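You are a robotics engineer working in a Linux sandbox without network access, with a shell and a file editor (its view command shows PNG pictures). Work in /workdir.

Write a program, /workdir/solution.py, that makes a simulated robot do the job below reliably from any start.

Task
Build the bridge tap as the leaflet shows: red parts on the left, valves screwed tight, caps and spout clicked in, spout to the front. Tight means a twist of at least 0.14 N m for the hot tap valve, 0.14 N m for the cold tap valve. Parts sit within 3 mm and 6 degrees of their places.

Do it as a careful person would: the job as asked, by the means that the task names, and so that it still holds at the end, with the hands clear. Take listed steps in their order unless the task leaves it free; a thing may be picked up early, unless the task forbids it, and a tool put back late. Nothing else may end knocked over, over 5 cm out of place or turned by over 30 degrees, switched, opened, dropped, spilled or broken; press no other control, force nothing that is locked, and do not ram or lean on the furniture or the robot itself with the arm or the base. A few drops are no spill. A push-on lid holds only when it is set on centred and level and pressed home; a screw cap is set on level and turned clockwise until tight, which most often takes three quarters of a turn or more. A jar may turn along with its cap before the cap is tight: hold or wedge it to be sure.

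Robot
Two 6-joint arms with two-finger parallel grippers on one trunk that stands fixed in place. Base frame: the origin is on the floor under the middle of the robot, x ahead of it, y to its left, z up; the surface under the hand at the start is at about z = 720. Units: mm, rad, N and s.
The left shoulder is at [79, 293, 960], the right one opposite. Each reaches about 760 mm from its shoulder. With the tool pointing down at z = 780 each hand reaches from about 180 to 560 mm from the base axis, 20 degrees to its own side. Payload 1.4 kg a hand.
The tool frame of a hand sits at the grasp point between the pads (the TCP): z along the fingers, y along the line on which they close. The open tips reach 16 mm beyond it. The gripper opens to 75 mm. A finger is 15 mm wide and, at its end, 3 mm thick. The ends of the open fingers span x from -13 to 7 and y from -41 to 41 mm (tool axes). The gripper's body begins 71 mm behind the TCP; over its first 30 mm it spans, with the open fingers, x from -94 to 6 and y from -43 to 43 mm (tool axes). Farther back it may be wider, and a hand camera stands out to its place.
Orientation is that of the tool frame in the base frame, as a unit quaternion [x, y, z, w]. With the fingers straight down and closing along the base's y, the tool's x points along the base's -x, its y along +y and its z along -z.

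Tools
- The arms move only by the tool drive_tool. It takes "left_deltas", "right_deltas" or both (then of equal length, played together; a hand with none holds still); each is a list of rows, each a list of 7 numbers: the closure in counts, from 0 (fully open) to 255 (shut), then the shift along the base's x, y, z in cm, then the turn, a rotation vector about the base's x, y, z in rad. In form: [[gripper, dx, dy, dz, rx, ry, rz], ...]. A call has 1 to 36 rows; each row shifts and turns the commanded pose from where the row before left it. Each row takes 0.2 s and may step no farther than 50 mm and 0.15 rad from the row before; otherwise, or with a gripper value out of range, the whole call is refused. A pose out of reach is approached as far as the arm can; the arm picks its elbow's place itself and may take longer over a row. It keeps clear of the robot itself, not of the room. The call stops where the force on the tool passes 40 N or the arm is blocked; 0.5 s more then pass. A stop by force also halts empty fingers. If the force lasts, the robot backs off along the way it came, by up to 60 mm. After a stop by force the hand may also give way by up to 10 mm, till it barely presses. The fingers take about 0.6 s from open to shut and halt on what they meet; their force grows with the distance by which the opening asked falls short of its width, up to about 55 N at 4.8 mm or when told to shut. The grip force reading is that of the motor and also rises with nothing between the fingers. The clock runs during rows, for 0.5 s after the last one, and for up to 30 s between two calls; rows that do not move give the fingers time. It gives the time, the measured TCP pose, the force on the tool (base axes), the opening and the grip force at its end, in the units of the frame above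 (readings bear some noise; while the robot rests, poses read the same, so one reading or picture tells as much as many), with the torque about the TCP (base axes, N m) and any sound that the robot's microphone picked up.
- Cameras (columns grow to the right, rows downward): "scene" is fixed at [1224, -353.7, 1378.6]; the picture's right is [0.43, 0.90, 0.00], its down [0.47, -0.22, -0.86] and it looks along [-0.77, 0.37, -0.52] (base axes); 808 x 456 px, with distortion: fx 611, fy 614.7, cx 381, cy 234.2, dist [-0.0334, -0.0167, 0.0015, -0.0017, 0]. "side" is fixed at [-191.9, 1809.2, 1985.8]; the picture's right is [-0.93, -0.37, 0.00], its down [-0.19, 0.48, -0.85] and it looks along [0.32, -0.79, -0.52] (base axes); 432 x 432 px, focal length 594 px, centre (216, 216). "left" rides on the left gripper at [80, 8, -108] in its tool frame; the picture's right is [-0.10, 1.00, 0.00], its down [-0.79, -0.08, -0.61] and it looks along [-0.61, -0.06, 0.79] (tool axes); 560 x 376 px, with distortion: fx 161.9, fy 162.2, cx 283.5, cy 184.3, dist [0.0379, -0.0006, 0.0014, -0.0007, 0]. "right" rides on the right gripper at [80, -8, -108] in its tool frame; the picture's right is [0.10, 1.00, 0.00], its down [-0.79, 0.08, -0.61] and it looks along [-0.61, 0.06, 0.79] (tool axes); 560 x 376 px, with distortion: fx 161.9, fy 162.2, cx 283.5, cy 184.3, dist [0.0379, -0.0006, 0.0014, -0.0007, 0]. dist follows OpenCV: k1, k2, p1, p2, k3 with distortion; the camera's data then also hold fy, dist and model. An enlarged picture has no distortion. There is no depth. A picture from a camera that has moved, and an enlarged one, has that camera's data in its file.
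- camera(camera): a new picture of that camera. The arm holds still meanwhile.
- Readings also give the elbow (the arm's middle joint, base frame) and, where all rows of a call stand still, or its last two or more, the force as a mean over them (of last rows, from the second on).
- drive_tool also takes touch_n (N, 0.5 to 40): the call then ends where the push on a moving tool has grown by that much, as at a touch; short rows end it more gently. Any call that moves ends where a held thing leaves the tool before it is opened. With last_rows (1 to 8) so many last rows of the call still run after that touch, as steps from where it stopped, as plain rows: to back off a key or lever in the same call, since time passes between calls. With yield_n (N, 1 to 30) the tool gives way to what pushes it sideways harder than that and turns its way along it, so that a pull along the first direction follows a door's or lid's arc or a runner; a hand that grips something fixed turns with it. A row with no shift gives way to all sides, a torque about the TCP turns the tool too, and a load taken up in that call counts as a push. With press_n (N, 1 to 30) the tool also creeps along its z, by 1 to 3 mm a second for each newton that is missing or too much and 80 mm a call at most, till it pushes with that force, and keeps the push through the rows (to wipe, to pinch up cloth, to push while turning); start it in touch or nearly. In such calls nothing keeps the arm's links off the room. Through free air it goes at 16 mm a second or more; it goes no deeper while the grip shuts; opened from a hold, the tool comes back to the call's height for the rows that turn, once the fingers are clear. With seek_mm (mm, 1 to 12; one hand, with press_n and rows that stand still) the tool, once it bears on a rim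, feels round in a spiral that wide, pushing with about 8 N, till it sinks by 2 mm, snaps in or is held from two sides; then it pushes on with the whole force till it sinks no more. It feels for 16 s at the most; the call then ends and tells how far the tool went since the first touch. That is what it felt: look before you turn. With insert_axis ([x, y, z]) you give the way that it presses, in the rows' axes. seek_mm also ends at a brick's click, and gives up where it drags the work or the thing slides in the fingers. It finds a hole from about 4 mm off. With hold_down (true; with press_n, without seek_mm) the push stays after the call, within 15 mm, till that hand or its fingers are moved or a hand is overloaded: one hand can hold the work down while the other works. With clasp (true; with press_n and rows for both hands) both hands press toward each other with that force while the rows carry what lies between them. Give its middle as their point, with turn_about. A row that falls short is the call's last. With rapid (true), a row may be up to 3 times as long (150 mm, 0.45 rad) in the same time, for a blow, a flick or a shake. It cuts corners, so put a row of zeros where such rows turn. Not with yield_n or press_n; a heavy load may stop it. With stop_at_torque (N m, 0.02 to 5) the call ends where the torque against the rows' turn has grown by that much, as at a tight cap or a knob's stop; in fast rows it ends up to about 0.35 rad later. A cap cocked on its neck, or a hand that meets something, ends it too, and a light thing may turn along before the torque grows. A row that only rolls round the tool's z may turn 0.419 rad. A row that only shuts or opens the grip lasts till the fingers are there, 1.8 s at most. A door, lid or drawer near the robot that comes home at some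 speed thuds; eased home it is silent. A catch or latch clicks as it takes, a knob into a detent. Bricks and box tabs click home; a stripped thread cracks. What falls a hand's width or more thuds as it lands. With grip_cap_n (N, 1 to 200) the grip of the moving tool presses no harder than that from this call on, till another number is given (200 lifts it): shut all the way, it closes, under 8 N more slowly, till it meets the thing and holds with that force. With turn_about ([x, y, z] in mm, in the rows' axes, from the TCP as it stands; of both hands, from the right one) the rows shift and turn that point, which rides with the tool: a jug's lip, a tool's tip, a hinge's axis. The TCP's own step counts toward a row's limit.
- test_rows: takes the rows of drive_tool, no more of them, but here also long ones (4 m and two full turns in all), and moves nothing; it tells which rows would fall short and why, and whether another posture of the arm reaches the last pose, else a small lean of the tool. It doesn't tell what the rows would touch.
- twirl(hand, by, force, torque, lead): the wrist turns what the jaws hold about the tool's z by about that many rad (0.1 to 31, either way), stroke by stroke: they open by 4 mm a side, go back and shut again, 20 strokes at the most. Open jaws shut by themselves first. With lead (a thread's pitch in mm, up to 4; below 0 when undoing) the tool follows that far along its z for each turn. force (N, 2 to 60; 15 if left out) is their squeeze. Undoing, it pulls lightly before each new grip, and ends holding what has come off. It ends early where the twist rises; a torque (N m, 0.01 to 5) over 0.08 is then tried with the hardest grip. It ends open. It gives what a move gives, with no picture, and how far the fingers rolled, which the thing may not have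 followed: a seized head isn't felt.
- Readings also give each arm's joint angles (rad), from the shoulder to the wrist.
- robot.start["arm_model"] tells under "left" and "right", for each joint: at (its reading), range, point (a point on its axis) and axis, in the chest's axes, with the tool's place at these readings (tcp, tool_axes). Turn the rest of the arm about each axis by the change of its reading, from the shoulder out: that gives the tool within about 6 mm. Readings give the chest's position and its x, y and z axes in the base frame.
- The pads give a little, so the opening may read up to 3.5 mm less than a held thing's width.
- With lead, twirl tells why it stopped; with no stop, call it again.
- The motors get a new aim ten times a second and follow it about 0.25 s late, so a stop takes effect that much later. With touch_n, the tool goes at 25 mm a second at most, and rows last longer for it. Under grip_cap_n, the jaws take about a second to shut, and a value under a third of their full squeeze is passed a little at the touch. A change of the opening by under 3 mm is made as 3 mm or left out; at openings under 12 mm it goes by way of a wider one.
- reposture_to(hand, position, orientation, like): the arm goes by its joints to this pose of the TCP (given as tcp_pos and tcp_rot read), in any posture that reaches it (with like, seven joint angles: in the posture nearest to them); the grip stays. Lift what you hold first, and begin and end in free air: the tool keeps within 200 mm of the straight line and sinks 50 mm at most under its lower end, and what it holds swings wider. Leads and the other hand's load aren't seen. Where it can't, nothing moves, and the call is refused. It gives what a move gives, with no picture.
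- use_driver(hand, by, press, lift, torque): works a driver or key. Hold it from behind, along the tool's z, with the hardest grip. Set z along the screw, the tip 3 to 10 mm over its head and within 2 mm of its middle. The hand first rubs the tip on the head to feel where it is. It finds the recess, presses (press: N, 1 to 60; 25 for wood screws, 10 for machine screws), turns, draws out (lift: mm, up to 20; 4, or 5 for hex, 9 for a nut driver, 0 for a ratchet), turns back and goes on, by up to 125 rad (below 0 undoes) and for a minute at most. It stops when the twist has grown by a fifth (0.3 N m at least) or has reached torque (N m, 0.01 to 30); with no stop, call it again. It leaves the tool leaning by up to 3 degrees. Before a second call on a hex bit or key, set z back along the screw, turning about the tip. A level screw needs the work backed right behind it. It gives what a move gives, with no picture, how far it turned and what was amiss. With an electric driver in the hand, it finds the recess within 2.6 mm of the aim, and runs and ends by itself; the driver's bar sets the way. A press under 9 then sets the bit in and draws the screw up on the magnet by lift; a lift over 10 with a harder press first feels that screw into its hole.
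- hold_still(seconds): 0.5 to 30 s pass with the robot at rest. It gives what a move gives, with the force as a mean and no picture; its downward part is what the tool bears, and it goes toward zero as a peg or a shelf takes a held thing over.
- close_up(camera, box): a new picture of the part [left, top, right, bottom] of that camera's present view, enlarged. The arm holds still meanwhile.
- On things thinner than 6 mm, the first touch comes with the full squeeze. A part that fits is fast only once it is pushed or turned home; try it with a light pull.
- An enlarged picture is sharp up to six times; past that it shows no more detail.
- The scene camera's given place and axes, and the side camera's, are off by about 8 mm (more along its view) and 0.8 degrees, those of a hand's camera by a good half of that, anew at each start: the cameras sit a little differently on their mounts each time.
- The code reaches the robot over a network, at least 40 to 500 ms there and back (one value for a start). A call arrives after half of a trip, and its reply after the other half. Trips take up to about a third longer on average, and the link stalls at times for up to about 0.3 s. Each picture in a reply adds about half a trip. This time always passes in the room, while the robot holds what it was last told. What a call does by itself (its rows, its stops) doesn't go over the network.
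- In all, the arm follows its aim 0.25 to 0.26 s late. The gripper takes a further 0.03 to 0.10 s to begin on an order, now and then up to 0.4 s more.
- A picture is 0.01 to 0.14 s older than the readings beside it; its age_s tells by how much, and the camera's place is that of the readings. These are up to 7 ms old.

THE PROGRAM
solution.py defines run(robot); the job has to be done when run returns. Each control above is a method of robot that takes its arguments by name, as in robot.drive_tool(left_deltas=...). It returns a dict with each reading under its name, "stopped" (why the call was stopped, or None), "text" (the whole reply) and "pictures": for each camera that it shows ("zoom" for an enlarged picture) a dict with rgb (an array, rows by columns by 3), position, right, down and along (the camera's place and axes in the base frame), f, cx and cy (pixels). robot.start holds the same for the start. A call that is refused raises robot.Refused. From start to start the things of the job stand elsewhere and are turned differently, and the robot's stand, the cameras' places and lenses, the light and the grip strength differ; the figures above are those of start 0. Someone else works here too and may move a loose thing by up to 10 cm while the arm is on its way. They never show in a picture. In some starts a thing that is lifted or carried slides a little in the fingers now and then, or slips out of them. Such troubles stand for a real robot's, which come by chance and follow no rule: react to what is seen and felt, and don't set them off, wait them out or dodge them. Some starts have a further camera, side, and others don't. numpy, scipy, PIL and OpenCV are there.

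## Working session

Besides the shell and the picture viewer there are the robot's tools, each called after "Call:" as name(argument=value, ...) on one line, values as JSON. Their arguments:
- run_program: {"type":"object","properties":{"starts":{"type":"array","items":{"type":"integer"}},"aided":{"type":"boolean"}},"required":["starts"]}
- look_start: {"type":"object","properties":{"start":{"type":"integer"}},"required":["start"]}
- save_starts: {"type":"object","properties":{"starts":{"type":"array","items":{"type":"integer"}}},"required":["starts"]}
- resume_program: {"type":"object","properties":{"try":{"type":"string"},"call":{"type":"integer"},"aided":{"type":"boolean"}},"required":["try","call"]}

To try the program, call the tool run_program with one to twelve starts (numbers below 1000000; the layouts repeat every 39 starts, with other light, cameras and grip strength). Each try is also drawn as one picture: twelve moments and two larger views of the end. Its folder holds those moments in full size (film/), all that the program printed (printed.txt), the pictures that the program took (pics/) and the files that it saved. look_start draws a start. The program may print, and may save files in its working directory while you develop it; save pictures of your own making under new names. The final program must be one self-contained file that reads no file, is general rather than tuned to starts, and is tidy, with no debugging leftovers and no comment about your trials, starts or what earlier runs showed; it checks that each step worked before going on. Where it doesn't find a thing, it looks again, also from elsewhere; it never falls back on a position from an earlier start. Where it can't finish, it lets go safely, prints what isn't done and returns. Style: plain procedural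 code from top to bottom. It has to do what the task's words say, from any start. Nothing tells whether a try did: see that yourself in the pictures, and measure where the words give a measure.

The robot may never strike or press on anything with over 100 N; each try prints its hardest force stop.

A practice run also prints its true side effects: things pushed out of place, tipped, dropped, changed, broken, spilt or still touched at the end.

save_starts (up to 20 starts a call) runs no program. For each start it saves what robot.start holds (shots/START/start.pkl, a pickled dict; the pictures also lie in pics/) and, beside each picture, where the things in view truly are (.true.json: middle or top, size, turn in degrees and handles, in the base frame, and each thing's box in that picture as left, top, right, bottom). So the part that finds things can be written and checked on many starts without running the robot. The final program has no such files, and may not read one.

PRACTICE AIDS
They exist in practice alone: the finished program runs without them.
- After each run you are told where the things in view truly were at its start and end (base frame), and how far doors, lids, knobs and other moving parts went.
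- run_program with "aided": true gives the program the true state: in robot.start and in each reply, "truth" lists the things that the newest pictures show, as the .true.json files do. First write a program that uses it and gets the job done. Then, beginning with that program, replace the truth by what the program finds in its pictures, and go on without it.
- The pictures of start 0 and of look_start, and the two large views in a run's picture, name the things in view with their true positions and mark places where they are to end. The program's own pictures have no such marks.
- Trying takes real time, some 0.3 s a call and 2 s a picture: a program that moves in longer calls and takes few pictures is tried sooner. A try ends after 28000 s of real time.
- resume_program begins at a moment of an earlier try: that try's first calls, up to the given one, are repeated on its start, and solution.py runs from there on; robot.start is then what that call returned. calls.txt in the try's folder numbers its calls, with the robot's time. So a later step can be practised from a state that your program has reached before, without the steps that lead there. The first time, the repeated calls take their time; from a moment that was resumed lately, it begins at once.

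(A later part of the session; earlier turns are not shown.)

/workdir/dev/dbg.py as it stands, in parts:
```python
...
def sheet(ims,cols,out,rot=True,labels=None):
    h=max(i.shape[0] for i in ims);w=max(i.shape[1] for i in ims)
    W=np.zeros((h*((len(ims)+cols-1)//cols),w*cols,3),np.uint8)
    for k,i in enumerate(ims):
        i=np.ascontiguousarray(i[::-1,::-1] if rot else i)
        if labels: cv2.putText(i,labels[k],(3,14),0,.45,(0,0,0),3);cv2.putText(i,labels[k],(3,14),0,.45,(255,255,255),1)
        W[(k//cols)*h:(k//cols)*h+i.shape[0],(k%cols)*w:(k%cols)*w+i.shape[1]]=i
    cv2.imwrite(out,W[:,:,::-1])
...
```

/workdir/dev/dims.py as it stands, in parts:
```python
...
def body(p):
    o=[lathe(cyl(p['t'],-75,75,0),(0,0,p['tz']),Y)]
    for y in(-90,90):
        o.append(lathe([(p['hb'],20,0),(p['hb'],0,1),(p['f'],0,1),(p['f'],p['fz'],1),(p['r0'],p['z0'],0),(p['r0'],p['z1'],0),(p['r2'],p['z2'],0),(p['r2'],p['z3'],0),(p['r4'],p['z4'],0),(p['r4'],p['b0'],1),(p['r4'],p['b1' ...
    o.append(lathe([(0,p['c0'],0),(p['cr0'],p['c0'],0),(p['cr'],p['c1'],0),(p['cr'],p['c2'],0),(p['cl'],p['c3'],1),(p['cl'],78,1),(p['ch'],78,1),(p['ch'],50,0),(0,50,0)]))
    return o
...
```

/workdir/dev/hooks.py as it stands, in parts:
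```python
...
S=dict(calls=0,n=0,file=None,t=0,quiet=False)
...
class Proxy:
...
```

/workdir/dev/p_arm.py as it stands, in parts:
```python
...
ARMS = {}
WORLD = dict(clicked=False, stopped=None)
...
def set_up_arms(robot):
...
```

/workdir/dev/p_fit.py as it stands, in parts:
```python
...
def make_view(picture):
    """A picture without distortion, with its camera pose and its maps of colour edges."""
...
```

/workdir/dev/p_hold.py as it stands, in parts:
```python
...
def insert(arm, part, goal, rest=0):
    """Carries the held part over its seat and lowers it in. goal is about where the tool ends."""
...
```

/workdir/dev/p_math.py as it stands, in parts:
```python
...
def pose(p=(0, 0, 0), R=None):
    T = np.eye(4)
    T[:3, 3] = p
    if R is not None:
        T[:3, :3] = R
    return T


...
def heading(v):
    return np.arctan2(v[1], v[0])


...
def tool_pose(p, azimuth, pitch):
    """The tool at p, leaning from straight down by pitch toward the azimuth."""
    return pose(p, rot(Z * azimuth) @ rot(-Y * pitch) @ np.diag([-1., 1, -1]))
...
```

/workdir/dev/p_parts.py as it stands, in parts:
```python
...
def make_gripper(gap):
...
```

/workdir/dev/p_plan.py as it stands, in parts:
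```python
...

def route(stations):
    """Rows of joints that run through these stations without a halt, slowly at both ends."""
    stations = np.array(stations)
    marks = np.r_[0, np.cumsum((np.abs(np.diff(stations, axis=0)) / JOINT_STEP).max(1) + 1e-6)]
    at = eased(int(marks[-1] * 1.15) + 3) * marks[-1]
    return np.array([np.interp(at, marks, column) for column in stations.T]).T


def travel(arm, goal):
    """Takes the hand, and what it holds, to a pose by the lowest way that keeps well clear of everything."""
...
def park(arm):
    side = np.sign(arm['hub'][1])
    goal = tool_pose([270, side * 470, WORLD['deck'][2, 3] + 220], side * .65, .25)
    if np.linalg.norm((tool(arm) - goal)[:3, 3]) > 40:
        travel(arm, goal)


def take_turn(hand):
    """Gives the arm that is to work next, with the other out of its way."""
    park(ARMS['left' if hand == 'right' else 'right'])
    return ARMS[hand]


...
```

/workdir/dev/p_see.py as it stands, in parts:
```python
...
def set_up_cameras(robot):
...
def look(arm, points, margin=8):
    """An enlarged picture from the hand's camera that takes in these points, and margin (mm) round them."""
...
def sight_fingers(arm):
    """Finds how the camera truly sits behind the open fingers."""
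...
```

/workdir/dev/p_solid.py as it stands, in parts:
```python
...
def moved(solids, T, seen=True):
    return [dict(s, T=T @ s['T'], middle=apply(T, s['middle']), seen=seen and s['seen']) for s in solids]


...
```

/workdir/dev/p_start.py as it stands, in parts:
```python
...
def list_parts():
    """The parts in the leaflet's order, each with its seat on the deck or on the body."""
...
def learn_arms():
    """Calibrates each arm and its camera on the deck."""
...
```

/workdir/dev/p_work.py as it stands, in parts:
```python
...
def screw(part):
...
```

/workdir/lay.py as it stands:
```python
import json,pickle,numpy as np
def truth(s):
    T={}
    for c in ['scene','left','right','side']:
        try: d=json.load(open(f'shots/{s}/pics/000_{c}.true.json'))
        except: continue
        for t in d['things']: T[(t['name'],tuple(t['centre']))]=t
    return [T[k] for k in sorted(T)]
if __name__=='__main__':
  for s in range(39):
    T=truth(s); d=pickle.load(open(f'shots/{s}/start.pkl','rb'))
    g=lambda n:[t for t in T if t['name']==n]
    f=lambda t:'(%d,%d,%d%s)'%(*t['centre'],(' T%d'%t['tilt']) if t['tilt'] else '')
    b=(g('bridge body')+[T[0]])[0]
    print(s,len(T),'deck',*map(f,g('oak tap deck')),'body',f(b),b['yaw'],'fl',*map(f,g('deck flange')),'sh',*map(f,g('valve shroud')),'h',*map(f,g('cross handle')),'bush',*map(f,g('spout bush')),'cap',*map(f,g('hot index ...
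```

View /tmp/m.png

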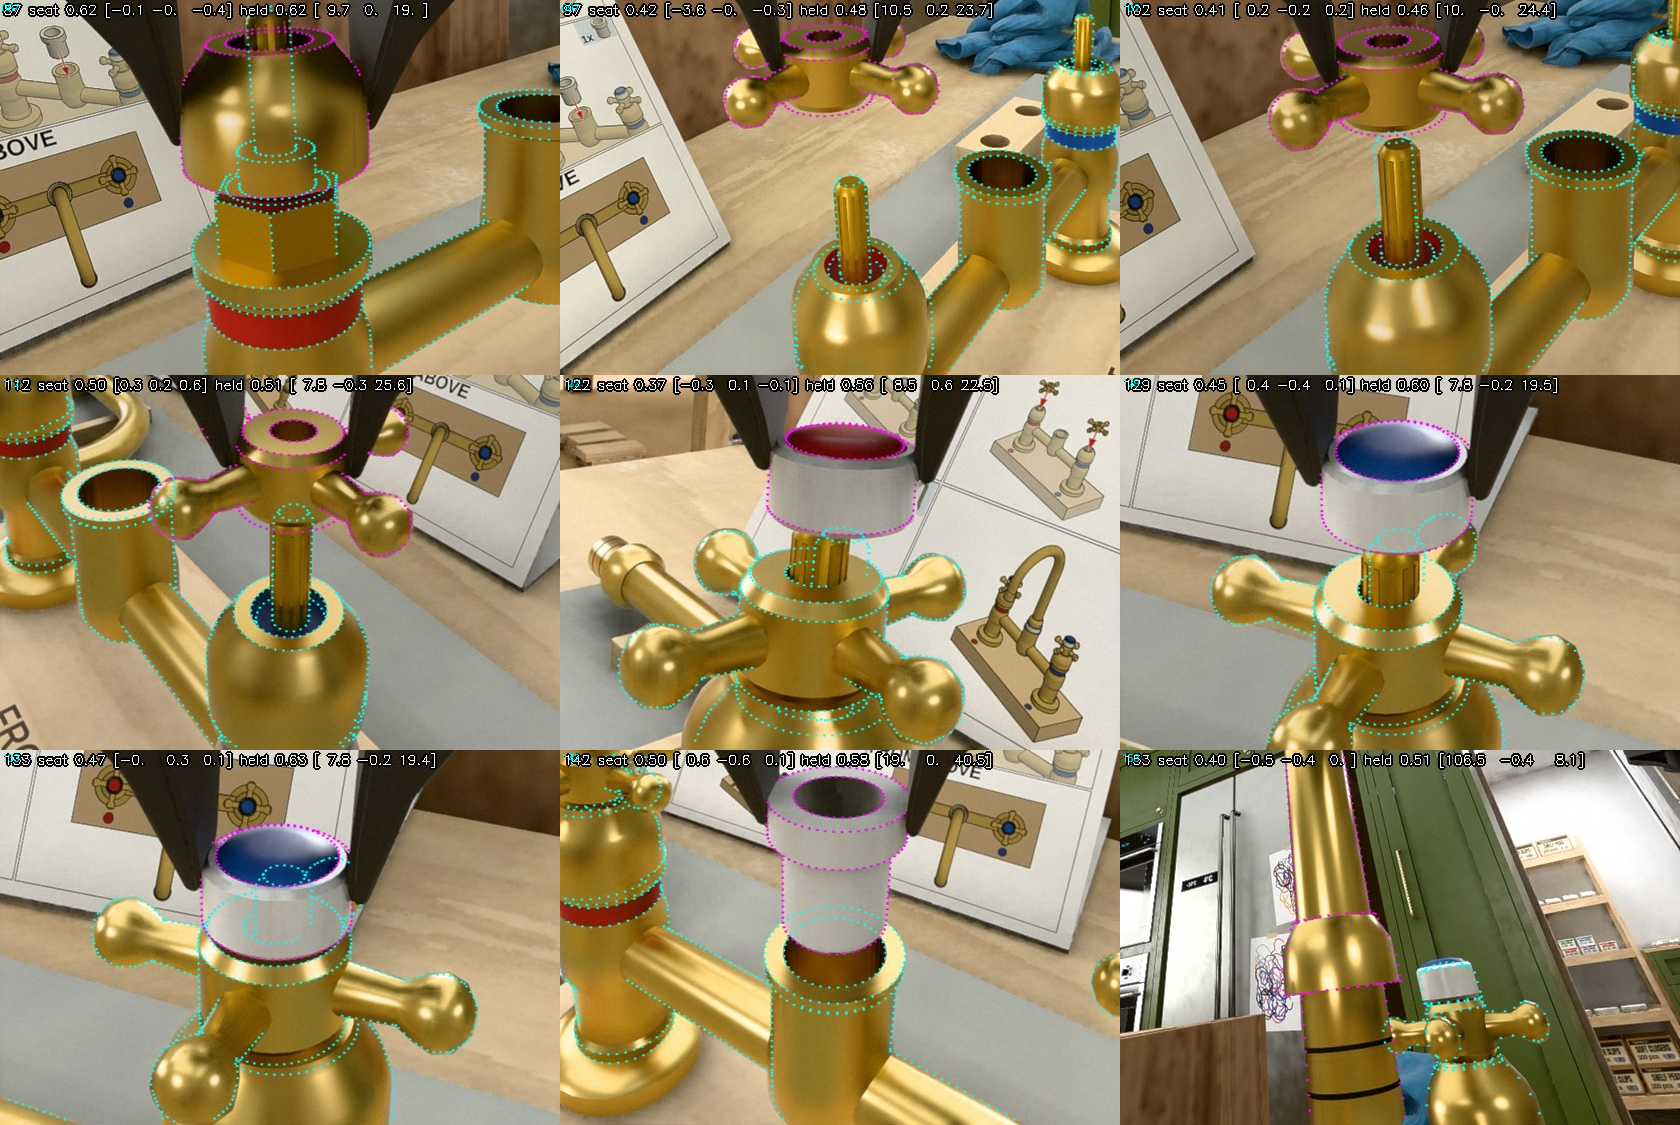

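View /workdir/runs/028_start15/film.png

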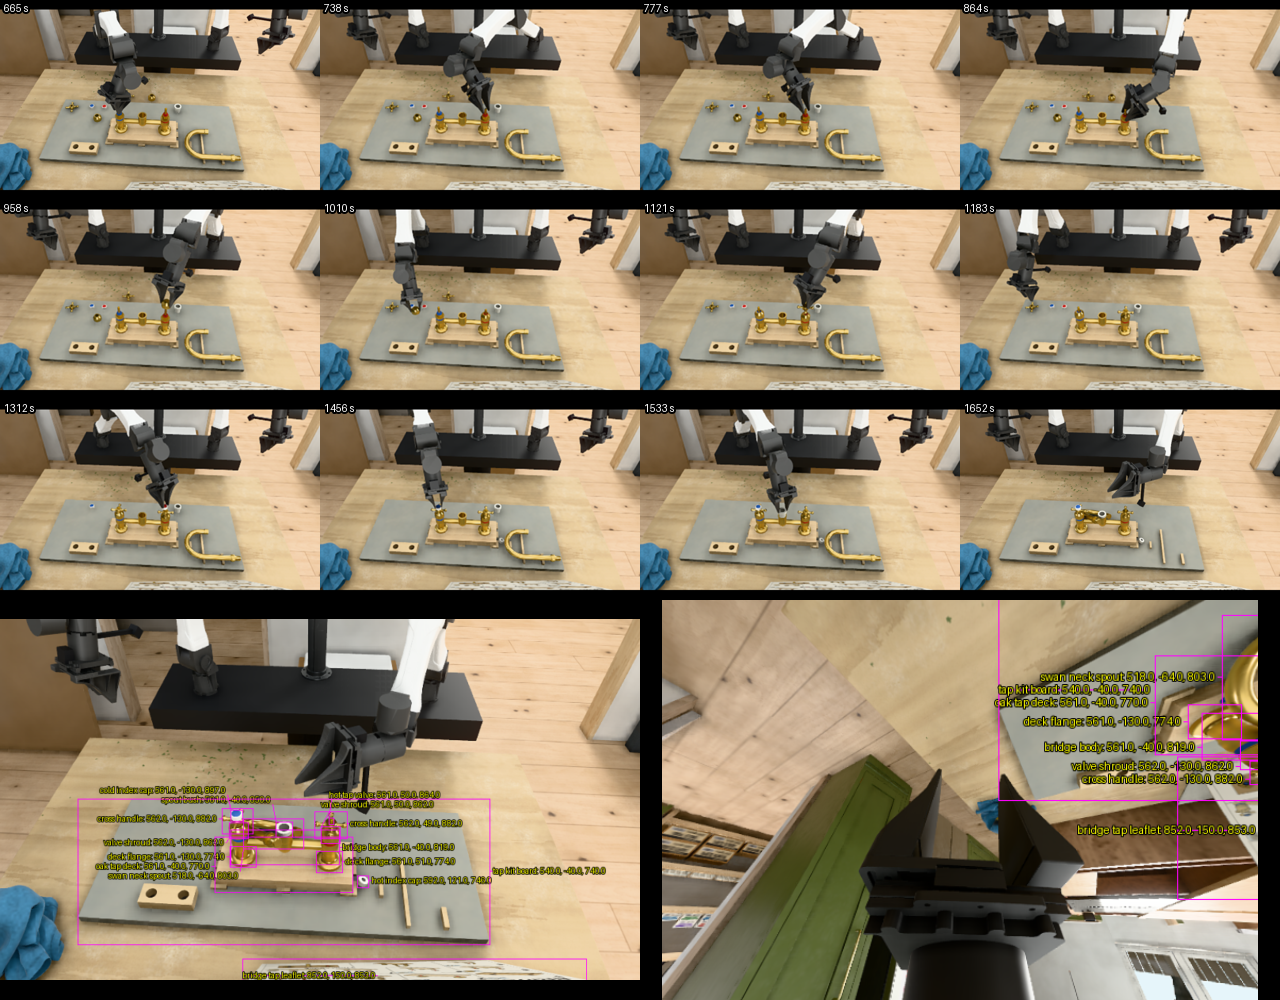

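```bash
cd /workdir
cat > solution.py <<'E'
import sys; sys.path.insert(0,'/workdir/dev')
from stub import *
import pickle
def keep(view,**k):
    return dict({x:view[x] for x in('T','f','c','q','tool')},png=cv2.imencode('.png',view['rgb'].astype(np.uint8))[1],truth=hooks.S['truth'],**k)
def run(robot):
    robot=hooks.Proxy(robot)
    set_up_arms(robot);set_up_cameras(robot)
    out=[]
    WORLD.update(deck=pose([600,0,768]),parts=list_parts(),rests=[])
    for arm in ARMS.values():
        park(arm);sight_fingers(arm)
    arm=ARMS['left'];travel(arm,tool_pose([350,60,1000],-.1,.45))
    out.append(keep(look(arm,np.array([(x,y,768) for x in(470,760) for y in(-280,300)]),0),what='first',hand='left'))
    truth=hooks.S['truth']
    WORLD['deck']=pose(np.array([t['centre'] for t in truth+robot.start['truth'] if 'oak' in t['name']][0])-[0,0,2])
    learn_arms()
    D=WORLD['deck'][:3,3]
    for hand,dy in (('right',-60),('right',-300),('left',60),('left',300)):
        arm=take_turn(hand);y=D[1]+dy
        travel(arm,tool_pose([330,y,990],heading(np.array([330,y,0])-arm['hub'])*.3,.2))
        seen={}
        for x0,x1 in((240,480),(460,D[0]+150)):
            out.append(keep(look(arm,np.array([(x,y+s,730) for x in(x0,x1) for s in(-200,200)]),0),what='over',hand=hand,at=dy))
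            for t in hooks.S['truth']: seen[t['name'],tuple(t['centre'])]=t
        for t in seen.values():
            if abs(t['centre'][1]-y)<170 and not any(w in t['name'] for w in('oak','board','leaflet')):
                r=max(t['size'])/2*.9
                out.append(keep(look(arm,np.array(t['centre'])+r*np.r_[np.eye(3)[:2],-np.eye(3)[:2]],15),what='zoom',hand=hand,at=dy,thing=t))
    pickle.dump(dict(views=out,deck=WORLD['deck'],arms={h:{k:a[k] for k in('errors','lens','mount','optics','size')} for h,a in ARMS.items()}),open('survey.pkl','wb'))
E
sed -i 's/^JOINT_STEP = .*/JOINT_STEP = np.array([.075, .075, .09, .13, .14, .16])/; s/path = route(\[arm\[.q.\], raised(arm, start, height), raised(arm, goal, height), end\])/path = route([arm["q"], raised(arm, start, height), raised(arm, goal, height), end], .7 if arm["part"] else 1)/; s/^def route(stations):/def route(stations, haste):/; s#/ JOINT_STEP).max(1) + 1e-6#/ JOINT_STEP).max(1) / haste + 1e-6#' dev/p_plan.py; sed -i "s/arm\[\"q\"\]/arm['q']/; s/arm\[\"part\"\]/arm['part']/" dev/p_plan.py; grep -n "route\|JOINT_STEP" dev/p_plan.py; cd dev;  timeout 500 python3 fake.py 15 2>&1 | tail -5; tail -3 /tmp/fake/log.txt
```

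```text
99:JOINT_STEP = np.array([.075, .075, .09, .13, .14, .16])
149:def route(stations, haste):
152:    marks = np.r_[0, np.cumsum((np.abs(np.diff(stations, axis=0)) / JOINT_STEP).max(1) / haste + 1e-6)]
168:        path = route([arm['q'], raised(arm, start, height), raised(arm, goal, height), end], .7 if arm['part'] else 1)
[52 88] travel right [ 270. -470.  988.] rows 11 spare 5.00
[53 92] travel left [330.  20. 990.] rows 25 spare 5.00
[60 100] travel left [330. 260. 990.] rows 12 spare 5.00
```

Call:
run_program(starts=[1,8,12,14,18,20,24,26,27,32,34,37], aided=true)

```text
start 1: the program ran to its end; ended at 128 s after 68 calls; force stops 0; side effects: none; picture: runs/029_start1/film.png
truly, at the start (base frame, mm): deck flange middle [323.0, 248.0, 726.0], turned -129.0 degrees; deck flange middle [363.0, 374.0, 738.0], turned 133.0 degrees; bridge body middle [330.0, 5.0, 769.0], turned 179.0 degrees; valve shroud middle [335.0, -83.0, 732.0], turned -18.0 degrees; cross handle middle [334.0, 113.0, 728.0], turned -100.0 degrees; valve shroud middle [507.0, -203.0, 750.0], turned -96.0 degrees; cross handle middle [453.0, -297.0, 746.0], turned 63.0 degrees; spout bush middle [419.0, 229.0, 755.0], turned 77.0 degrees; hot tap valve middle [655.0, -135.0, 774.0], turned -90.0 degrees; hot index cap middle [400.0, -151.0, 744.0], turned -141.0 degrees; cold tap valve middle [655.0, -200.0, 774.0], turned -90.0 degrees; cold index cap middle [420.0, -195.0, 744.0], turned -90.0 degrees; swan neck spout middle [611.0, 337.0, 760.0], turned 111.0 degrees; oak tap deck middle [560.0, 60.0, 770.0], turned -90.0 degrees; tap kit board middle [540.0, 60.0, 740.0], turned -90.0 degrees
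truly, at the end (base frame, mm): deck flange middle [323.0, 248.0, 726.0], turned -129.0 degrees; deck flange middle [363.0, 374.0, 738.0], turned 133.0 degrees; bridge body middle [330.0, 5.0, 769.0], turned 179.0 degrees; valve shroud middle [335.0, -83.0, 732.0], turned -18.0 degrees; cross handle middle [334.0, 113.0, 728.0], turned -100.0 degrees; valve shroud middle [507.0, -203.0, 750.0], turned -96.0 degrees; cross handle middle [453.0, -297.0, 746.0], turned 63.0 degrees; spout bush middle [419.0, 229.0, 755.0], turned 77.0 degrees; hot tap valve middle [655.0, -135.0, 774.0], turned -90.0 degrees; hot index cap middle [400.0, -151.0, 744.0], turned -141.0 degrees; cold tap valve middle [655.0, -200.0, 774.0], turned -90.0 degrees; cold index cap middle [420.0, -195.0, 744.0], turned -90.0 degrees; swan neck spout middle [611.0, 337.0, 760.0], turned 111.0 degrees; oak tap deck middle [560.0, 60.0, 770.0], turned -90.0 degrees

start 8: the program ran to its end; ended at 116 s after 66 calls; force stops 0; side effects: none; picture: runs/029_start8/film.png
truly, at the start (base frame, mm): deck flange middle [432.0, 131.0, 744.0], turned 59.0 degrees; deck flange middle [431.0, 342.0, 744.0], turned -146.0 degrees; bridge body middle [373.0, -60.0, 769.0], turned -1.0 degrees; valve shroud middle [355.0, -1.0, 732.0], turned 129.0 degrees; cross handle middle [368.0, -129.0, 743.0], turned 95.0 degrees; valve shroud middle [318.0, -208.0, 732.0], turned 159.0 degrees; cross handle middle [439.0, -362.0, 746.0], turned 162.0 degrees; spout bush middle [321.0, 129.0, 737.0], turned -170.0 degrees; hot tap valve middle [655.0, -185.0, 774.0], turned -90.0 degrees; hot index cap middle [433.0, -197.0, 744.0], turned -68.0 degrees; cold tap valve middle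 [655.0, -250.0, 774.0], turned -90.0 degrees; cold index cap middle [422.0, -261.0, 744.0], turned 93.0 degrees; swan neck spout middle [611.0, 287.0, 760.0], turned 111.0 degrees; oak tap deck middle [560.0, 10.0, 770.0], turned -90.0 degrees; tap kit board middle [540.0, 10.0, 740.0], turned -90.0 degrees
truly, at the end (base frame, mm): deck flange middle [432.0, 131.0, 744.0], turned 59.0 degrees; deck flange middle [431.0, 342.0, 744.0], turned -146.0 degrees; bridge body middle [373.0, -60.0, 769.0], turned -1.0 degrees; valve shroud middle [355.0, -1.0, 732.0], turned 129.0 degrees; cross handle middle [368.0, -129.0, 743.0], turned 95.0 degrees; valve shroud middle [318.0, -208.0, 732.0], turned 159.0 degrees; cross handle middle [439.0, -362.0, 746.0], turned 162.0 degrees; spout bush middle [321.0, 129.0, 737.0], turned -170.0 degrees; hot tap valve middle [655.0, -185.0, 774.0], turned -90.0 degrees; hot index cap middle [433.0, -197.0, 744.0], turned -68.0 degrees; cold tap valve middle [655.0, -250.0, 774.0], turned -90.0 degrees; cold index cap middle [422.0, -261.0, 744.0], turned 93.0 degrees; swan neck spout middle [611.0, 287.0, 760.0], turned 111.0 degrees; oak tap deck middle [560.0, 10.0, 770.0], turned -90.0 degrees

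start 12: the program ran to its end; ended at 132 s after 67 calls; force stops 0; side effects: none; picture: runs/029_start12/film.png
truly, at the start (base frame, mm): deck flange middle [348.0, 162.0, 735.0], turned -119.0 degrees; deck flange middle [407.0, 340.0, 744.0], turned 5.0 degrees; bridge body middle [428.0, 10.0, 777.0], turned -90.0 degrees; valve shroud middle [328.0, -57.0, 732.0], turned 29.0 degrees; cross handle middle [357.0, -133.0, 736.0], turned -94.0 degrees; valve shroud middle [603.0, -217.0, 750.0], turned 88.0 degrees; cross handle middle [431.0, -313.0, 746.0], turned -41.0 degrees; spout bush middle [356.0, 274.0, 737.0], turned 50.0 degrees; hot tap valve middle [655.0, -185.0, 774.0], turned -90.0 degrees; hot index cap middle [420.0, -185.0, 744.0], turned -90.0 degrees; cold tap valve middle [655.0, -250.0, 774.0], turned -90.0 degrees; cold index cap middle [429.0, -230.0, 744.0], turned 8.0 degrees; swan neck spout middle [611.0, 287.0, 760.0], turned 110.0 degrees; oak tap deck middle [560.0, 10.0, 770.0], turned -90.0 degrees; tap kit board middle [540.0, 10.0, 740.0], turned -90.0 degrees
truly, at the end (base frame, mm): deck flange middle [348.0, 162.0, 735.0], turned -119.0 degrees; deck flange middle [407.0, 340.0, 744.0], turned 5.0 degrees; bridge body middle [428.0, 10.0, 777.0], turned -90.0 degrees; valve shroud middle [328.0, -57.0, 732.0], turned 29.0 degrees; cross handle middle [357.0, -133.0, 736.0], turned -94.0 degrees; valve shroud middle [603.0, -217.0, 750.0], turned 88.0 degrees; cross handle middle [431.0, -313.0, 746.0], turned -41.0 degrees; spout bush middle [356.0, 274.0, 737.0], turned 50.0 degrees; hot tap valve middle [655.0, -185.0, 774.0], turned -90.0 degrees; hot index cap middle [420.0, -185.0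, 744.0], turned -90.0 degrees; cold tap valve middle [655.0, -250.0, 774.0], turned -90.0 degrees; cold index cap middle [429.0, -230.0, 744.0], turned 8.0 degrees; swan neck spout middle [611.0, 287.0, 760.0], turned 110.0 degrees; oak tap deck middle [560.0, 10.0, 770.0], turned -90.0 degrees

start 14: the program ran to its end; ended at 138 s after 67 calls; force stops 0; side effects: none; picture: runs/029_start14/film.png
truly, at the start (base frame, mm): deck flange middle [415.0, 273.0, 744.0], turned -137.0 degrees; deck flange middle [414.0, 495.0, 744.0], turned -120.0 degrees; bridge body middle [428.0, 110.0, 777.0], turned -90.0 degrees; valve shroud middle [592.0, -163.0, 750.0], turned 159.0 degrees; cross handle middle [355.0, -119.0, 735.0], turned 81.0 degrees; valve shroud middle [495.0, -157.0, 750.0], turned 86.0 degrees; cross handle middle [427.0, -269.0, 746.0], turned 82.0 degrees; spout bush middle [264.0, 122.0, 734.0], turned -102.0 degrees; hot tap valve middle [655.0, -85.0, 774.0], turned -90.0 degrees; hot index cap middle [437.0, -71.0, 744.0], turned 165.0 degrees; cold tap valve middle [655.0, -150.0, 774.0], turned -90.0 degrees; cold index cap middle [420.0, -145.0, 744.0], turned -90.0 degrees; swan neck spout middle [611.0, 387.0, 760.0], turned 110.0 degrees; oak tap deck middle [560.0, 110.0, 770.0], turned -90.0 degrees; tap kit board middle [540.0, 110.0, 740.0], turned -90.0 degrees
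truly, at the end (base frame, mm): deck flange middle [415.0, 273.0, 744.0], turned -137.0 degrees; deck flange middle [414.0, 495.0, 744.0], turned -120.0 degrees; bridge body middle [428.0, 110.0, 777.0], turned -90.0 degrees; valve shroud middle [592.0, -163.0, 750.0], turned 159.0 degrees; cross handle middle [355.0, -119.0, 735.0], turned 81.0 degrees; valve shroud middle [495.0, -157.0, 750.0], turned 86.0 degrees; cross handle middle [427.0, -269.0, 746.0], turned 82.0 degrees; spout bush middle [264.0, 122.0, 734.0], turned -102.0 degrees; hot tap valve middle [655.0, -85.0, 774.0], turned -90.0 degrees; hot index cap middle [437.0, -71.0, 744.0], turned 165.0 degrees; cold tap valve middle [655.0, -150.0, 774.0], turned -90.0 degrees; cold index cap middle [420.0, -145.0, 744.0], turned -90.0 degrees; swan neck spout middle [611.0, 387.0, 760.0], turned 110.0 degrees; oak tap deck middle [560.0, 110.0, 770.0], turned -90.0 degrees; tap kit board middle [540.0, 110.0, 740.0], turned -90.0 degrees

start 18: the program ran to its end; ended at 102 s after 67 calls; force stops 0; side effects: none; picture: runs/029_start18/film.png
truly, at the start (base frame, mm): deck flange middle [422.0, 184.0, 726.0], turned -54.0 degrees; deck flange middle [516.0, 338.0, 744.0], turned 19.0 degrees; bridge body middle [446.0, -8.0, 769.0], turned -113.0 degrees; valve shroud middle [513.0, -165.0, 750.0], turned -167.0 degrees; cross handle middle [453.0, -251.0, 735.0], turned 23.0 degrees; valve shroud middle [572.0, -306.0, 750.0], turned -17.0 degrees; cross handle middle [510.0, -389.0, 746.0], turned 110.0 degrees; spout bush middle [496.0, 186.0, 755.0], turned -122.0 degrees; hot tap valve middle [755.0, -235.0, 774.0], turned -90.0 degrees; hot index cap middle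 [520.0, -235.0, 744.0], turned -90.0 degrees; cold tap valve middle [755.0, -300.0, 774.0], turned -90.0 degrees; cold index cap middle [520.0, -295.0, 744.0], turned -90.0 degrees; swan neck spout middle [711.0, 237.0, 760.0], turned 110.0 degrees; tap kit board middle [640.0, -40.0, 740.0], turned -90.0 degrees; oak tap deck middle [660.0, -40.0, 770.0], turned -90.0 degrees
truly, at the end (base frame, mm): deck flange middle [422.0, 184.0, 726.0], turned -54.0 degrees; deck flange middle [516.0, 338.0, 744.0], turned 19.0 degrees; bridge body middle [446.0, -8.0, 769.0], turned -113.0 degrees; valve shroud middle [513.0, -165.0, 750.0], turned -167.0 degrees; cross handle middle [453.0, -251.0, 735.0], turned 23.0 degrees; valve shroud middle [572.0, -306.0, 750.0], turned -17.0 degrees; cross handle middle [510.0, -389.0, 746.0], turned 110.0 degrees; spout bush middle [496.0, 186.0, 755.0], turned -122.0 degrees; hot tap valve middle [755.0, -235.0, 774.0], turned -90.0 degrees; hot index cap middle [520.0, -235.0, 744.0], turned -90.0 degrees; cold tap valve middle [755.0, -300.0, 774.0], turned -90.0 degrees; cold index cap middle [520.0, -295.0, 744.0], turned -90.0 degrees; swan neck spout middle [711.0, 237.0, 760.0], turned 110.0 degrees

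start 20: the program ran to its end; ended at 127 s after 69 calls; force stops 0; side effects: none; picture: runs/029_start20/film.png
truly, at the start (base frame, mm): deck flange middle [389.0, 290.0, 744.0], turned -96.0 degrees; deck flange middle [364.0, 364.0, 738.0], turned 12.0 degrees; bridge body middle [428.0, 60.0, 777.0], turned -90.0 degrees; valve shroud middle [327.0, 125.0, 732.0], turned -71.0 degrees; cross handle middle [486.0, -132.0, 746.0], turned -96.0 degrees; valve shroud middle [359.0, 29.0, 741.0], turned 57.0 degrees; cross handle middle [409.0, -266.0, 746.0], turned 106.0 degrees; spout bush middle [361.0, 227.0, 737.0], turned 17.0 degrees; hot tap valve middle [655.0, -135.0, 774.0], turned -90.0 degrees; hot index cap middle [420.0, -135.0, 744.0], turned -90.0 degrees; cold tap valve middle [655.0, -200.0, 774.0], turned -90.0 degrees; cold index cap middle [420.0, -195.0, 744.0], turned -90.0 degrees; swan neck spout middle [611.0, 337.0, 760.0], turned 110.0 degrees; oak tap deck middle [560.0, 60.0, 770.0], turned -90.0 degrees; tap kit board middle [540.0, 60.0, 740.0], turned -90.0 degrees
truly, at the end (base frame, mm): deck flange middle [389.0, 290.0, 744.0], turned -96.0 degrees; deck flange middle [364.0, 364.0, 738.0], turned 12.0 degrees; bridge body middle [428.0, 60.0, 777.0], turned -90.0 degrees; valve shroud middle [327.0, 125.0, 732.0], turned -71.0 degrees; cross handle middle [486.0, -132.0, 746.0], turned -96.0 degrees; valve shroud middle [359.0, 29.0, 741.0], turned 57.0 degrees; cross handle middle [409.0, -266.0, 746.0], turned 106.0 degrees; spout bush middle [361.0, 227.0, 737.0], turned 17.0 degrees; hot tap valve middle [655.0, -135.0, 774.0], turned -90.0 degrees; hot index cap middle [420.0, -135.0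, 744.0], turned -90.0 degrees; cold tap valve middle [655.0, -200.0, 774.0], turned -90.0 degrees; cold index cap middle [420.0, -195.0, 744.0], turned -90.0 degrees; swan neck spout middle [611.0, 337.0, 760.0], turned 110.0 degrees; oak tap deck middle [560.0, 60.0, 770.0], turned -90.0 degrees; tap kit board middle [540.0, 60.0, 740.0], turned -90.0 degrees

start 24: the program ran to its end; ended at 131 s after 67 calls; force stops 0; side effects: none; picture: runs/029_start24/film.png
truly, at the start (base frame, mm): deck flange middle [423.0, 299.0, 744.0], turned -3.0 degrees; deck flange middle [360.0, 405.0, 737.0], turned 68.0 degrees; bridge body middle [428.0, 60.0, 777.0], turned -90.0 degrees; valve shroud middle [606.0, -180.0, 750.0], turned -23.0 degrees; cross handle middle [349.0, -87.0, 734.0], turned -158.0 degrees; valve shroud middle [521.0, -144.0, 750.0], turned -14.0 degrees; cross handle middle [493.0, -319.0, 746.0], turned 44.0 degrees; spout bush middle [296.0, 118.0, 737.0], turned 70.0 degrees; hot tap valve middle [655.0, -135.0, 774.0], turned -90.0 degrees; hot index cap middle [438.0, -126.0, 744.0], turned 104.0 degrees; cold tap valve middle [655.0, -200.0, 774.0], turned -90.0 degrees; cold index cap middle [420.0, -195.0, 744.0], turned -90.0 degrees; swan neck spout middle [611.0, 337.0, 760.0], turned 110.0 degrees; oak tap deck middle [560.0, 60.0, 770.0], turned -90.0 degrees; tap kit board middle [540.0, 60.0, 740.0], turned -90.0 degrees
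truly, at the end (base frame, mm): deck flange middle [423.0, 299.0, 744.0], turned -3.0 degrees; deck flange middle [360.0, 405.0, 737.0], turned 68.0 degrees; bridge body middle [428.0, 60.0, 777.0], turned -90.0 degrees; valve shroud middle [606.0, -180.0, 750.0], turned -23.0 degrees; cross handle middle [349.0, -87.0, 734.0], turned -158.0 degrees; valve shroud middle [521.0, -144.0, 750.0], turned -14.0 degrees; cross handle middle [493.0, -319.0, 746.0], turned 44.0 degrees; spout bush middle [296.0, 118.0, 737.0], turned 70.0 degrees; hot tap valve middle [655.0, -135.0, 774.0], turned -90.0 degrees; hot index cap middle [438.0, -126.0, 744.0], turned 104.0 degrees; cold tap valve middle [655.0, -200.0, 774.0], turned -90.0 degrees; cold index cap middle [420.0, -195.0, 744.0], turned -90.0 degrees; swan neck spout middle [611.0, 337.0, 760.0], turned 110.0 degrees; oak tap deck middle [560.0, 60.0, 770.0], turned -90.0 degrees; tap kit board middle [540.0, 60.0, 740.0], turned -90.0 degrees

start 26: the program ran to its end; ended at 108 s after 66 calls; force stops 0; side effects: none; picture: runs/029_start26/film.png
truly, at the start (base frame, mm): deck flange middle [425.0, 266.0, 726.0], turned 7.0 degrees; deck flange middle [557.0, 321.0, 744.0], turned -141.0 degrees; bridge body middle [389.0, 9.0, 738.0], turned -72.0 degrees; valve shroud middle [426.0, -142.0, 732.0], turned -156.0 degrees; cross handle middle [546.0, -86.0, 746.0], turned -102.0 degrees; valve shroud middle [454.0, -222.0, 732.0], turned -126.0 degrees; cross handle middle [523.0, -359.0, 746.0], turned 127.0 degrees; spout bush middle [493.0, 171.0, 755.0], turned -139.0 degrees; hot tap valve middle [755.0, -185.0, 774.0], turned -90.0 degrees; hot index cap middle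 [520.0, -185.0, 744.0], turned -90.0 degrees; cold tap valve middle [755.0, -250.0, 774.0], turned -90.0 degrees; cold index cap middle [520.0, -245.0, 744.0], turned -90.0 degrees; swan neck spout middle [711.0, 287.0, 760.0], turned 111.0 degrees; tap kit board middle [640.0, 10.0, 740.0], turned -90.0 degrees; oak tap deck middle [660.0, 10.0, 770.0], turned -90.0 degrees
truly, at the end (base frame, mm): deck flange middle [425.0, 266.0, 726.0], turned 7.0 degrees; deck flange middle [557.0, 321.0, 744.0], turned -141.0 degrees; bridge body middle [389.0, 9.0, 738.0], turned -72.0 degrees; valve shroud middle [426.0, -142.0, 732.0], turned -156.0 degrees; cross handle middle [546.0, -86.0, 746.0], turned -102.0 degrees; valve shroud middle [454.0, -222.0, 732.0], turned -126.0 degrees; cross handle middle [523.0, -359.0, 746.0], turned 127.0 degrees; spout bush middle [493.0, 171.0, 755.0], turned -139.0 degrees; hot tap valve middle [755.0, -185.0, 774.0], turned -90.0 degrees; hot index cap middle [520.0, -185.0, 744.0], turned -90.0 degrees; cold tap valve middle [755.0, -250.0, 774.0], turned -90.0 degrees; cold index cap middle [520.0, -245.0, 744.0], turned -90.0 degrees; swan neck spout middle [711.0, 287.0, 760.0], turned 111.0 degrees

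start 27: the program ran to its end; ended at 120 s after 66 calls; force stops 0; side effects: none; picture: runs/029_start27/film.png
truly, at the start (base frame, mm): deck flange middle [438.0, -152.0, 744.0], turned -11.0 degrees; deck flange middle [334.0, 244.0, 726.0], turned 92.0 degrees; bridge body middle [285.0, -124.0, 738.0], turned 77.0 degrees; valve shroud middle [479.0, -325.0, 750.0], turned -7.0 degrees; cross handle middle [352.0, -350.0, 734.0], turned -171.0 degrees; valve shroud middle [541.0, -361.0, 750.0], turned 6.0 degrees; cross handle middle [437.0, -469.0, 746.0], turned -147.0 degrees; spout bush middle [461.0, 0.0, 755.0], turned 111.0 degrees; hot tap valve middle [655.0, -285.0, 774.0], turned -90.0 degrees; hot index cap middle [420.0, -285.0, 744.0], turned -90.0 degrees; cold tap valve middle [655.0, -350.0, 774.0], turned -90.0 degrees; cold index cap middle [420.0, -345.0, 744.0], turned -90.0 degrees; swan neck spout middle [611.0, 187.0, 760.0], turned 111.0 degrees; oak tap deck middle [560.0, -90.0, 770.0], turned -90.0 degrees; tap kit board middle [540.0, -90.0, 740.0], turned -90.0 degrees
truly, at the end (base frame, mm): deck flange middle [438.0, -152.0, 744.0], turned -11.0 degrees; deck flange middle [334.0, 244.0, 726.0], turned 92.0 degrees; bridge body middle [285.0, -124.0, 738.0], turned 77.0 degrees; valve shroud middle [479.0, -325.0, 750.0], turned -7.0 degrees; cross handle middle [352.0, -350.0, 734.0], turned -171.0 degrees; valve shroud middle [541.0, -361.0, 750.0], turned 6.0 degrees; cross handle middle [437.0, -469.0, 746.0], turned -147.0 degrees; spout bush middle [461.0, 0.0, 755.0], turned 111.0 degrees; hot tap valve middle [655.0, -285.0, 774.0], turned -90.0 degrees; hot index cap middle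 [420.0, -285.0, 744.0], turned -90.0 degrees; cold tap valve middle [655.0, -350.0, 774.0], turned -90.0 degrees; cold index cap middle [420.0, -345.0, 744.0], turned -90.0 degrees; swan neck spout middle [611.0, 187.0, 760.0], turned 111.0 degrees; oak tap deck middle [560.0, -90.0, 770.0], turned -90.0 degrees; tap kit board middle [540.0, -90.0, 740.0], turned -90.0 degrees

start 32: the program ran to its end; ended at 130 s after 66 calls; force stops 0; side effects: none; picture: runs/029_start32/film.png
truly, at the start (base frame, mm): deck flange middle [487.0, 18.0, 744.0], turned 74.0 degrees; deck flange middle [499.0, 452.0, 744.0], turned -146.0 degrees; bridge body middle [306.0, 149.0, 738.0], turned -69.0 degrees; valve shroud middle [531.0, -192.0, 750.0], turned -171.0 degrees; cross handle middle [387.0, -5.0, 728.0], turned -168.0 degrees; valve shroud middle [631.0, -127.0, 750.0], turned -113.0 degrees; cross handle middle [521.0, -275.0, 746.0], turned 71.0 degrees; spout bush middle [507.0, 113.0, 755.0], turned -121.0 degrees; hot tap valve middle [705.0, -135.0, 774.0], turned -90.0 degrees; hot index cap middle [475.0, -154.0, 744.0], turned 167.0 degrees; cold tap valve middle [705.0, -200.0, 774.0], turned -90.0 degrees; cold index cap middle [470.0, -195.0, 744.0], turned -90.0 degrees; swan neck spout middle [661.0, 337.0, 760.0], turned 111.0 degrees
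truly, at the end (base frame, mm): deck flange middle [487.0, 18.0, 744.0], turned 74.0 degrees; deck flange middle [499.0, 452.0, 744.0], turned -146.0 degrees; bridge body middle [306.0, 149.0, 738.0], turned -69.0 degrees; valve shroud middle [531.0, -192.0, 750.0], turned -171.0 degrees; cross handle middle [387.0, -5.0, 728.0], turned -168.0 degrees; valve shroud middle [631.0, -127.0, 750.0], turned -113.0 degrees; cross handle middle [521.0, -275.0, 746.0], turned 71.0 degrees; spout bush middle [507.0, 113.0, 755.0], turned -121.0 degrees; hot tap valve middle [705.0, -135.0, 774.0], turned -90.0 degrees; hot index cap middle [475.0, -154.0, 744.0], turned 167.0 degrees; cold tap valve middle [705.0, -200.0, 774.0], turned -90.0 degrees; cold index cap middle [470.0, -195.0, 744.0], turned -90.0 degrees; swan neck spout middle [661.0, 337.0, 760.0], turned 111.0 degrees

start 34: the program ran to its end; ended at 104 s after 66 calls; force stops 0; side effects: none; picture: runs/029_start34/film.png
truly, at the start (base frame, mm): deck flange middle [370.0, 234.0, 742.0], turned 135.0 degrees; deck flange middle [369.0, 349.0, 741.0], turned 173.0 degrees; bridge body middle [344.0, 44.0, 769.0], turned 42.0 degrees; valve shroud middle [341.0, -89.0, 732.0], turned 178.0 degrees; cross handle middle [331.0, -219.0, 728.0], turned -107.0 degrees; valve shroud middle [575.0, -255.0, 750.0], turned -90.0 degrees; cross handle middle [406.0, -326.0, 746.0], turned 61.0 degrees; spout bush middle [462.0, -90.0, 755.0], turned -30.0 degrees; hot tap valve middle [655.0, -185.0, 774.0], turned -90.0 degrees; hot index cap middle [420.0, -185.0, 744.0], turned -90.0 degrees; cold tap valve middle [655.0, -250.0, 774.0], turned -90.0 degrees; cold index cap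 middle [420.0, -245.0, 744.0], turned -90.0 degrees; swan neck spout middle [611.0, 287.0, 760.0], turned 111.0 degrees; oak tap deck middle [560.0, 10.0, 770.0], turned -90.0 degrees; tap kit board middle [540.0, 10.0, 740.0], turned -90.0 degrees
truly, at the end (base frame, mm): deck flange middle [370.0, 234.0, 742.0], turned 135.0 degrees; deck flange middle [369.0, 349.0, 741.0], turned 173.0 degrees; bridge body middle [344.0, 44.0, 769.0], turned 42.0 degrees; valve shroud middle [341.0, -89.0, 732.0], turned 178.0 degrees; cross handle middle [331.0, -219.0, 728.0], turned -107.0 degrees; valve shroud middle [575.0, -255.0, 750.0], turned -90.0 degrees; cross handle middle [406.0, -326.0, 746.0], turned 61.0 degrees; spout bush middle [462.0, -90.0, 755.0], turned -30.0 degrees; hot tap valve middle [655.0, -185.0, 774.0], turned -90.0 degrees; hot index cap middle [420.0, -185.0, 744.0], turned -90.0 degrees; cold tap valve middle [655.0, -250.0, 774.0], turned -90.0 degrees; cold index cap middle [420.0, -245.0, 744.0], turned -90.0 degrees; swan neck spout middle [611.0, 287.0, 760.0], turned 111.0 degrees; oak tap deck middle [560.0, 10.0, 770.0], turned -90.0 degrees; tap kit board middle [540.0, 10.0, 740.0], turned -90.0 degrees

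start 37: the program ran to its end; ended at 106 s after 66 calls; force stops 0; side effects: none; picture: runs/029_start37/film.png
truly, at the start (base frame, mm): deck flange middle [440.0, 120.0, 744.0], turned 175.0 degrees; deck flange middle [452.0, 236.0, 744.0], turned 11.0 degrees; bridge body middle [388.0, -21.0, 769.0], turned 139.0 degrees; valve shroud middle [394.0, -226.0, 732.0], turned -32.0 degrees; cross handle middle [631.0, -352.0, 746.0], turned -38.0 degrees; valve shroud middle [405.0, -335.0, 740.0], turned -18.0 degrees; cross handle middle [514.0, -450.0, 746.0], turned -145.0 degrees; spout bush middle [505.0, 146.0, 755.0], turned 148.0 degrees; hot tap valve middle [705.0, -285.0, 774.0], turned -90.0 degrees; hot index cap middle [470.0, -285.0, 744.0], turned -90.0 degrees; cold tap valve middle [705.0, -350.0, 774.0], turned -90.0 degrees; cold index cap middle [486.0, -326.0, 744.0], turned 11.0 degrees; swan neck spout middle [661.0, 187.0, 760.0], turned 110.0 degrees; oak tap deck middle [610.0, -90.0, 770.0], turned -90.0 degrees; tap kit board middle [590.0, -90.0, 740.0], turned -90.0 degrees
truly, at the end (base frame, mm): deck flange middle [440.0, 120.0, 744.0], turned 175.0 degrees; deck flange middle [452.0, 236.0, 744.0], turned 11.0 degrees; bridge body middle [388.0, -21.0, 769.0], turned 139.0 degrees; valve shroud middle [394.0, -226.0, 732.0], turned -32.0 degrees; cross handle middle [631.0, -352.0, 746.0], turned -38.0 degrees; valve shroud middle [405.0, -335.0, 740.0], turned -18.0 degrees; cross handle middle [514.0, -450.0, 746.0], turned -145.0 degrees; spout bush middle [505.0, 146.0, 755.0], turned 148.0 degrees; hot tap valve middle [705.0, -285.0, 774.0], turned -90.0 degrees; hot index cap middle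 [470.0, -285.0, 744.0], turned -90.0 degrees; cold tap valve middle [705.0, -350.0, 774.0], turned -90.0 degrees; cold index cap middle [486.0, -326.0, 744.0], turned 11.0 degrees; swan neck spout middle [661.0, 187.0, 760.0], turned 110.0 degrees
```

```bash
cd /workdir; for d in runs/029_*; do echo $d $(grep "calibrated" $d/log.txt | tail -1 | cut -c1-90) $(grep fingers $d/log.txt | cut -d' ' -f5) $(grep " deck 0" $d/log.txt | cut -d' ' -f5 | sort | head -3); done
```

```text
runs/029_start1 [35 90] calibrated [7, 7] rms 0.68 deck [564.22 54.29 764.24 -0.01] 0.87 0.82 0.58 0.60 0.60
runs/029_start12 [34 88] calibrated [4, 7] rms 0.69 deck [561.08 12.86 770.11 0.01] 0.81 0.85 0.37 0.43 0.44
runs/029_start14 [35 96] calibrated [7, 7] rms 0.85 deck [550.84 105.01 767.12 -0.01] 0.87 0.76 0.48 0.52 0.56
runs/029_start18 [34 74] calibrated [7, 7] rms 0.96 deck [673.17 -23.15 768.23 0.03] 0.79 0.71 0.51 0.54 0.55
runs/029_start20 [35 86] calibrated [5, 7] rms 0.90 deck [551.7 86.49 767.65 0.05] 0.83 0.77 0.41 0.43 0.48
runs/029_start24 [34 88] calibrated [7, 7] rms 0.79 deck [551.34 71.64 765.06 0.02] 0.87 0.85 0.46 0.53 0.55
runs/029_start26 [34 77] calibrated [7, 7] rms 0.77 deck [644.57 9.6 766.41 -0. ] 0.84 0.84 0.59 0.59 0.60
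runs/029_start27 [35 88] calibrated [7, 7] rms 0.84 deck [550.65 -72.48 772.57 0.04] 0.84 0.77 0.52 0.56 0.58
runs/029_start32 [33 87] calibrated [7, 7] rms 0.73 deck [603.55 52.94 763.22 -0.01] 0.81 0.85 0.54 0.58 0.61
runs/029_start34 [34 78] calibrated [7, 7] rms 0.74 deck [550.47 0.33 767.97 -0.02] 0.84 0.85 0.59 0.61 0.62
runs/029_start37 [35 79] calibrated [7, 7] rms 1.59 deck [586.68 -93.45 765.3 -0.01] 0.86 0.78 0.55 0.56 0.56
runs/029_start8 [34 83] calibrated [7, 7] rms 1.88 deck [554.36 13.85 765.62 0.01] 0.88 0.83 0.46 0.48 0.52
```

```bash
cd /workdir; cat > dev/sv.py <<'E'
import sys;sys.path.insert(0,'/workdir/dev')
from stub import *
import pickle,glob,dbg
STARTS=[1, 8, 12, 14, 18, 20, 24, 26, 27, 32, 34, 37]
def remake(v):
    T=v['T'];w=make_view(dict(rgb=cv2.imdecode(v['png'],1),position=T[:3,3],right=T[:3,0],down=T[:3,1],along=T[:3,2],f=v['f'],cx=v['c'][0]+.5,cy=v['c'][1]+.5))
    w.update({k:x for k,x in v.items() if k not in('png',)});w['hand']=moved(make_gripper(75),v['tool'],False);w['arm']=v.get('hand');return w
def load(s):
    d=pickle.load(open(glob.glob('/workdir/runs/*_start%d/survey.pkl'%s)[-1],'rb'));d['views']=[remake(v) for v in d['views']];return d
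E
python3 - <<'E'
import sys;sys.path.insert(0,'/workdir/dev')
from sv import *
ims=[]
for k,s in enumerate(STARTS):
    d=load(s);o=[v for v in d['views'] if v['what']=='over'];ims.append(o[[0,2,4,6,1,3,5,7][k%8]]['rgb'].astype(np.uint8))
dbg.sheet(ims,3,'/tmp/m.png',labels=[str(s) for s in STARTS])
E
```

```text
(no output)
```

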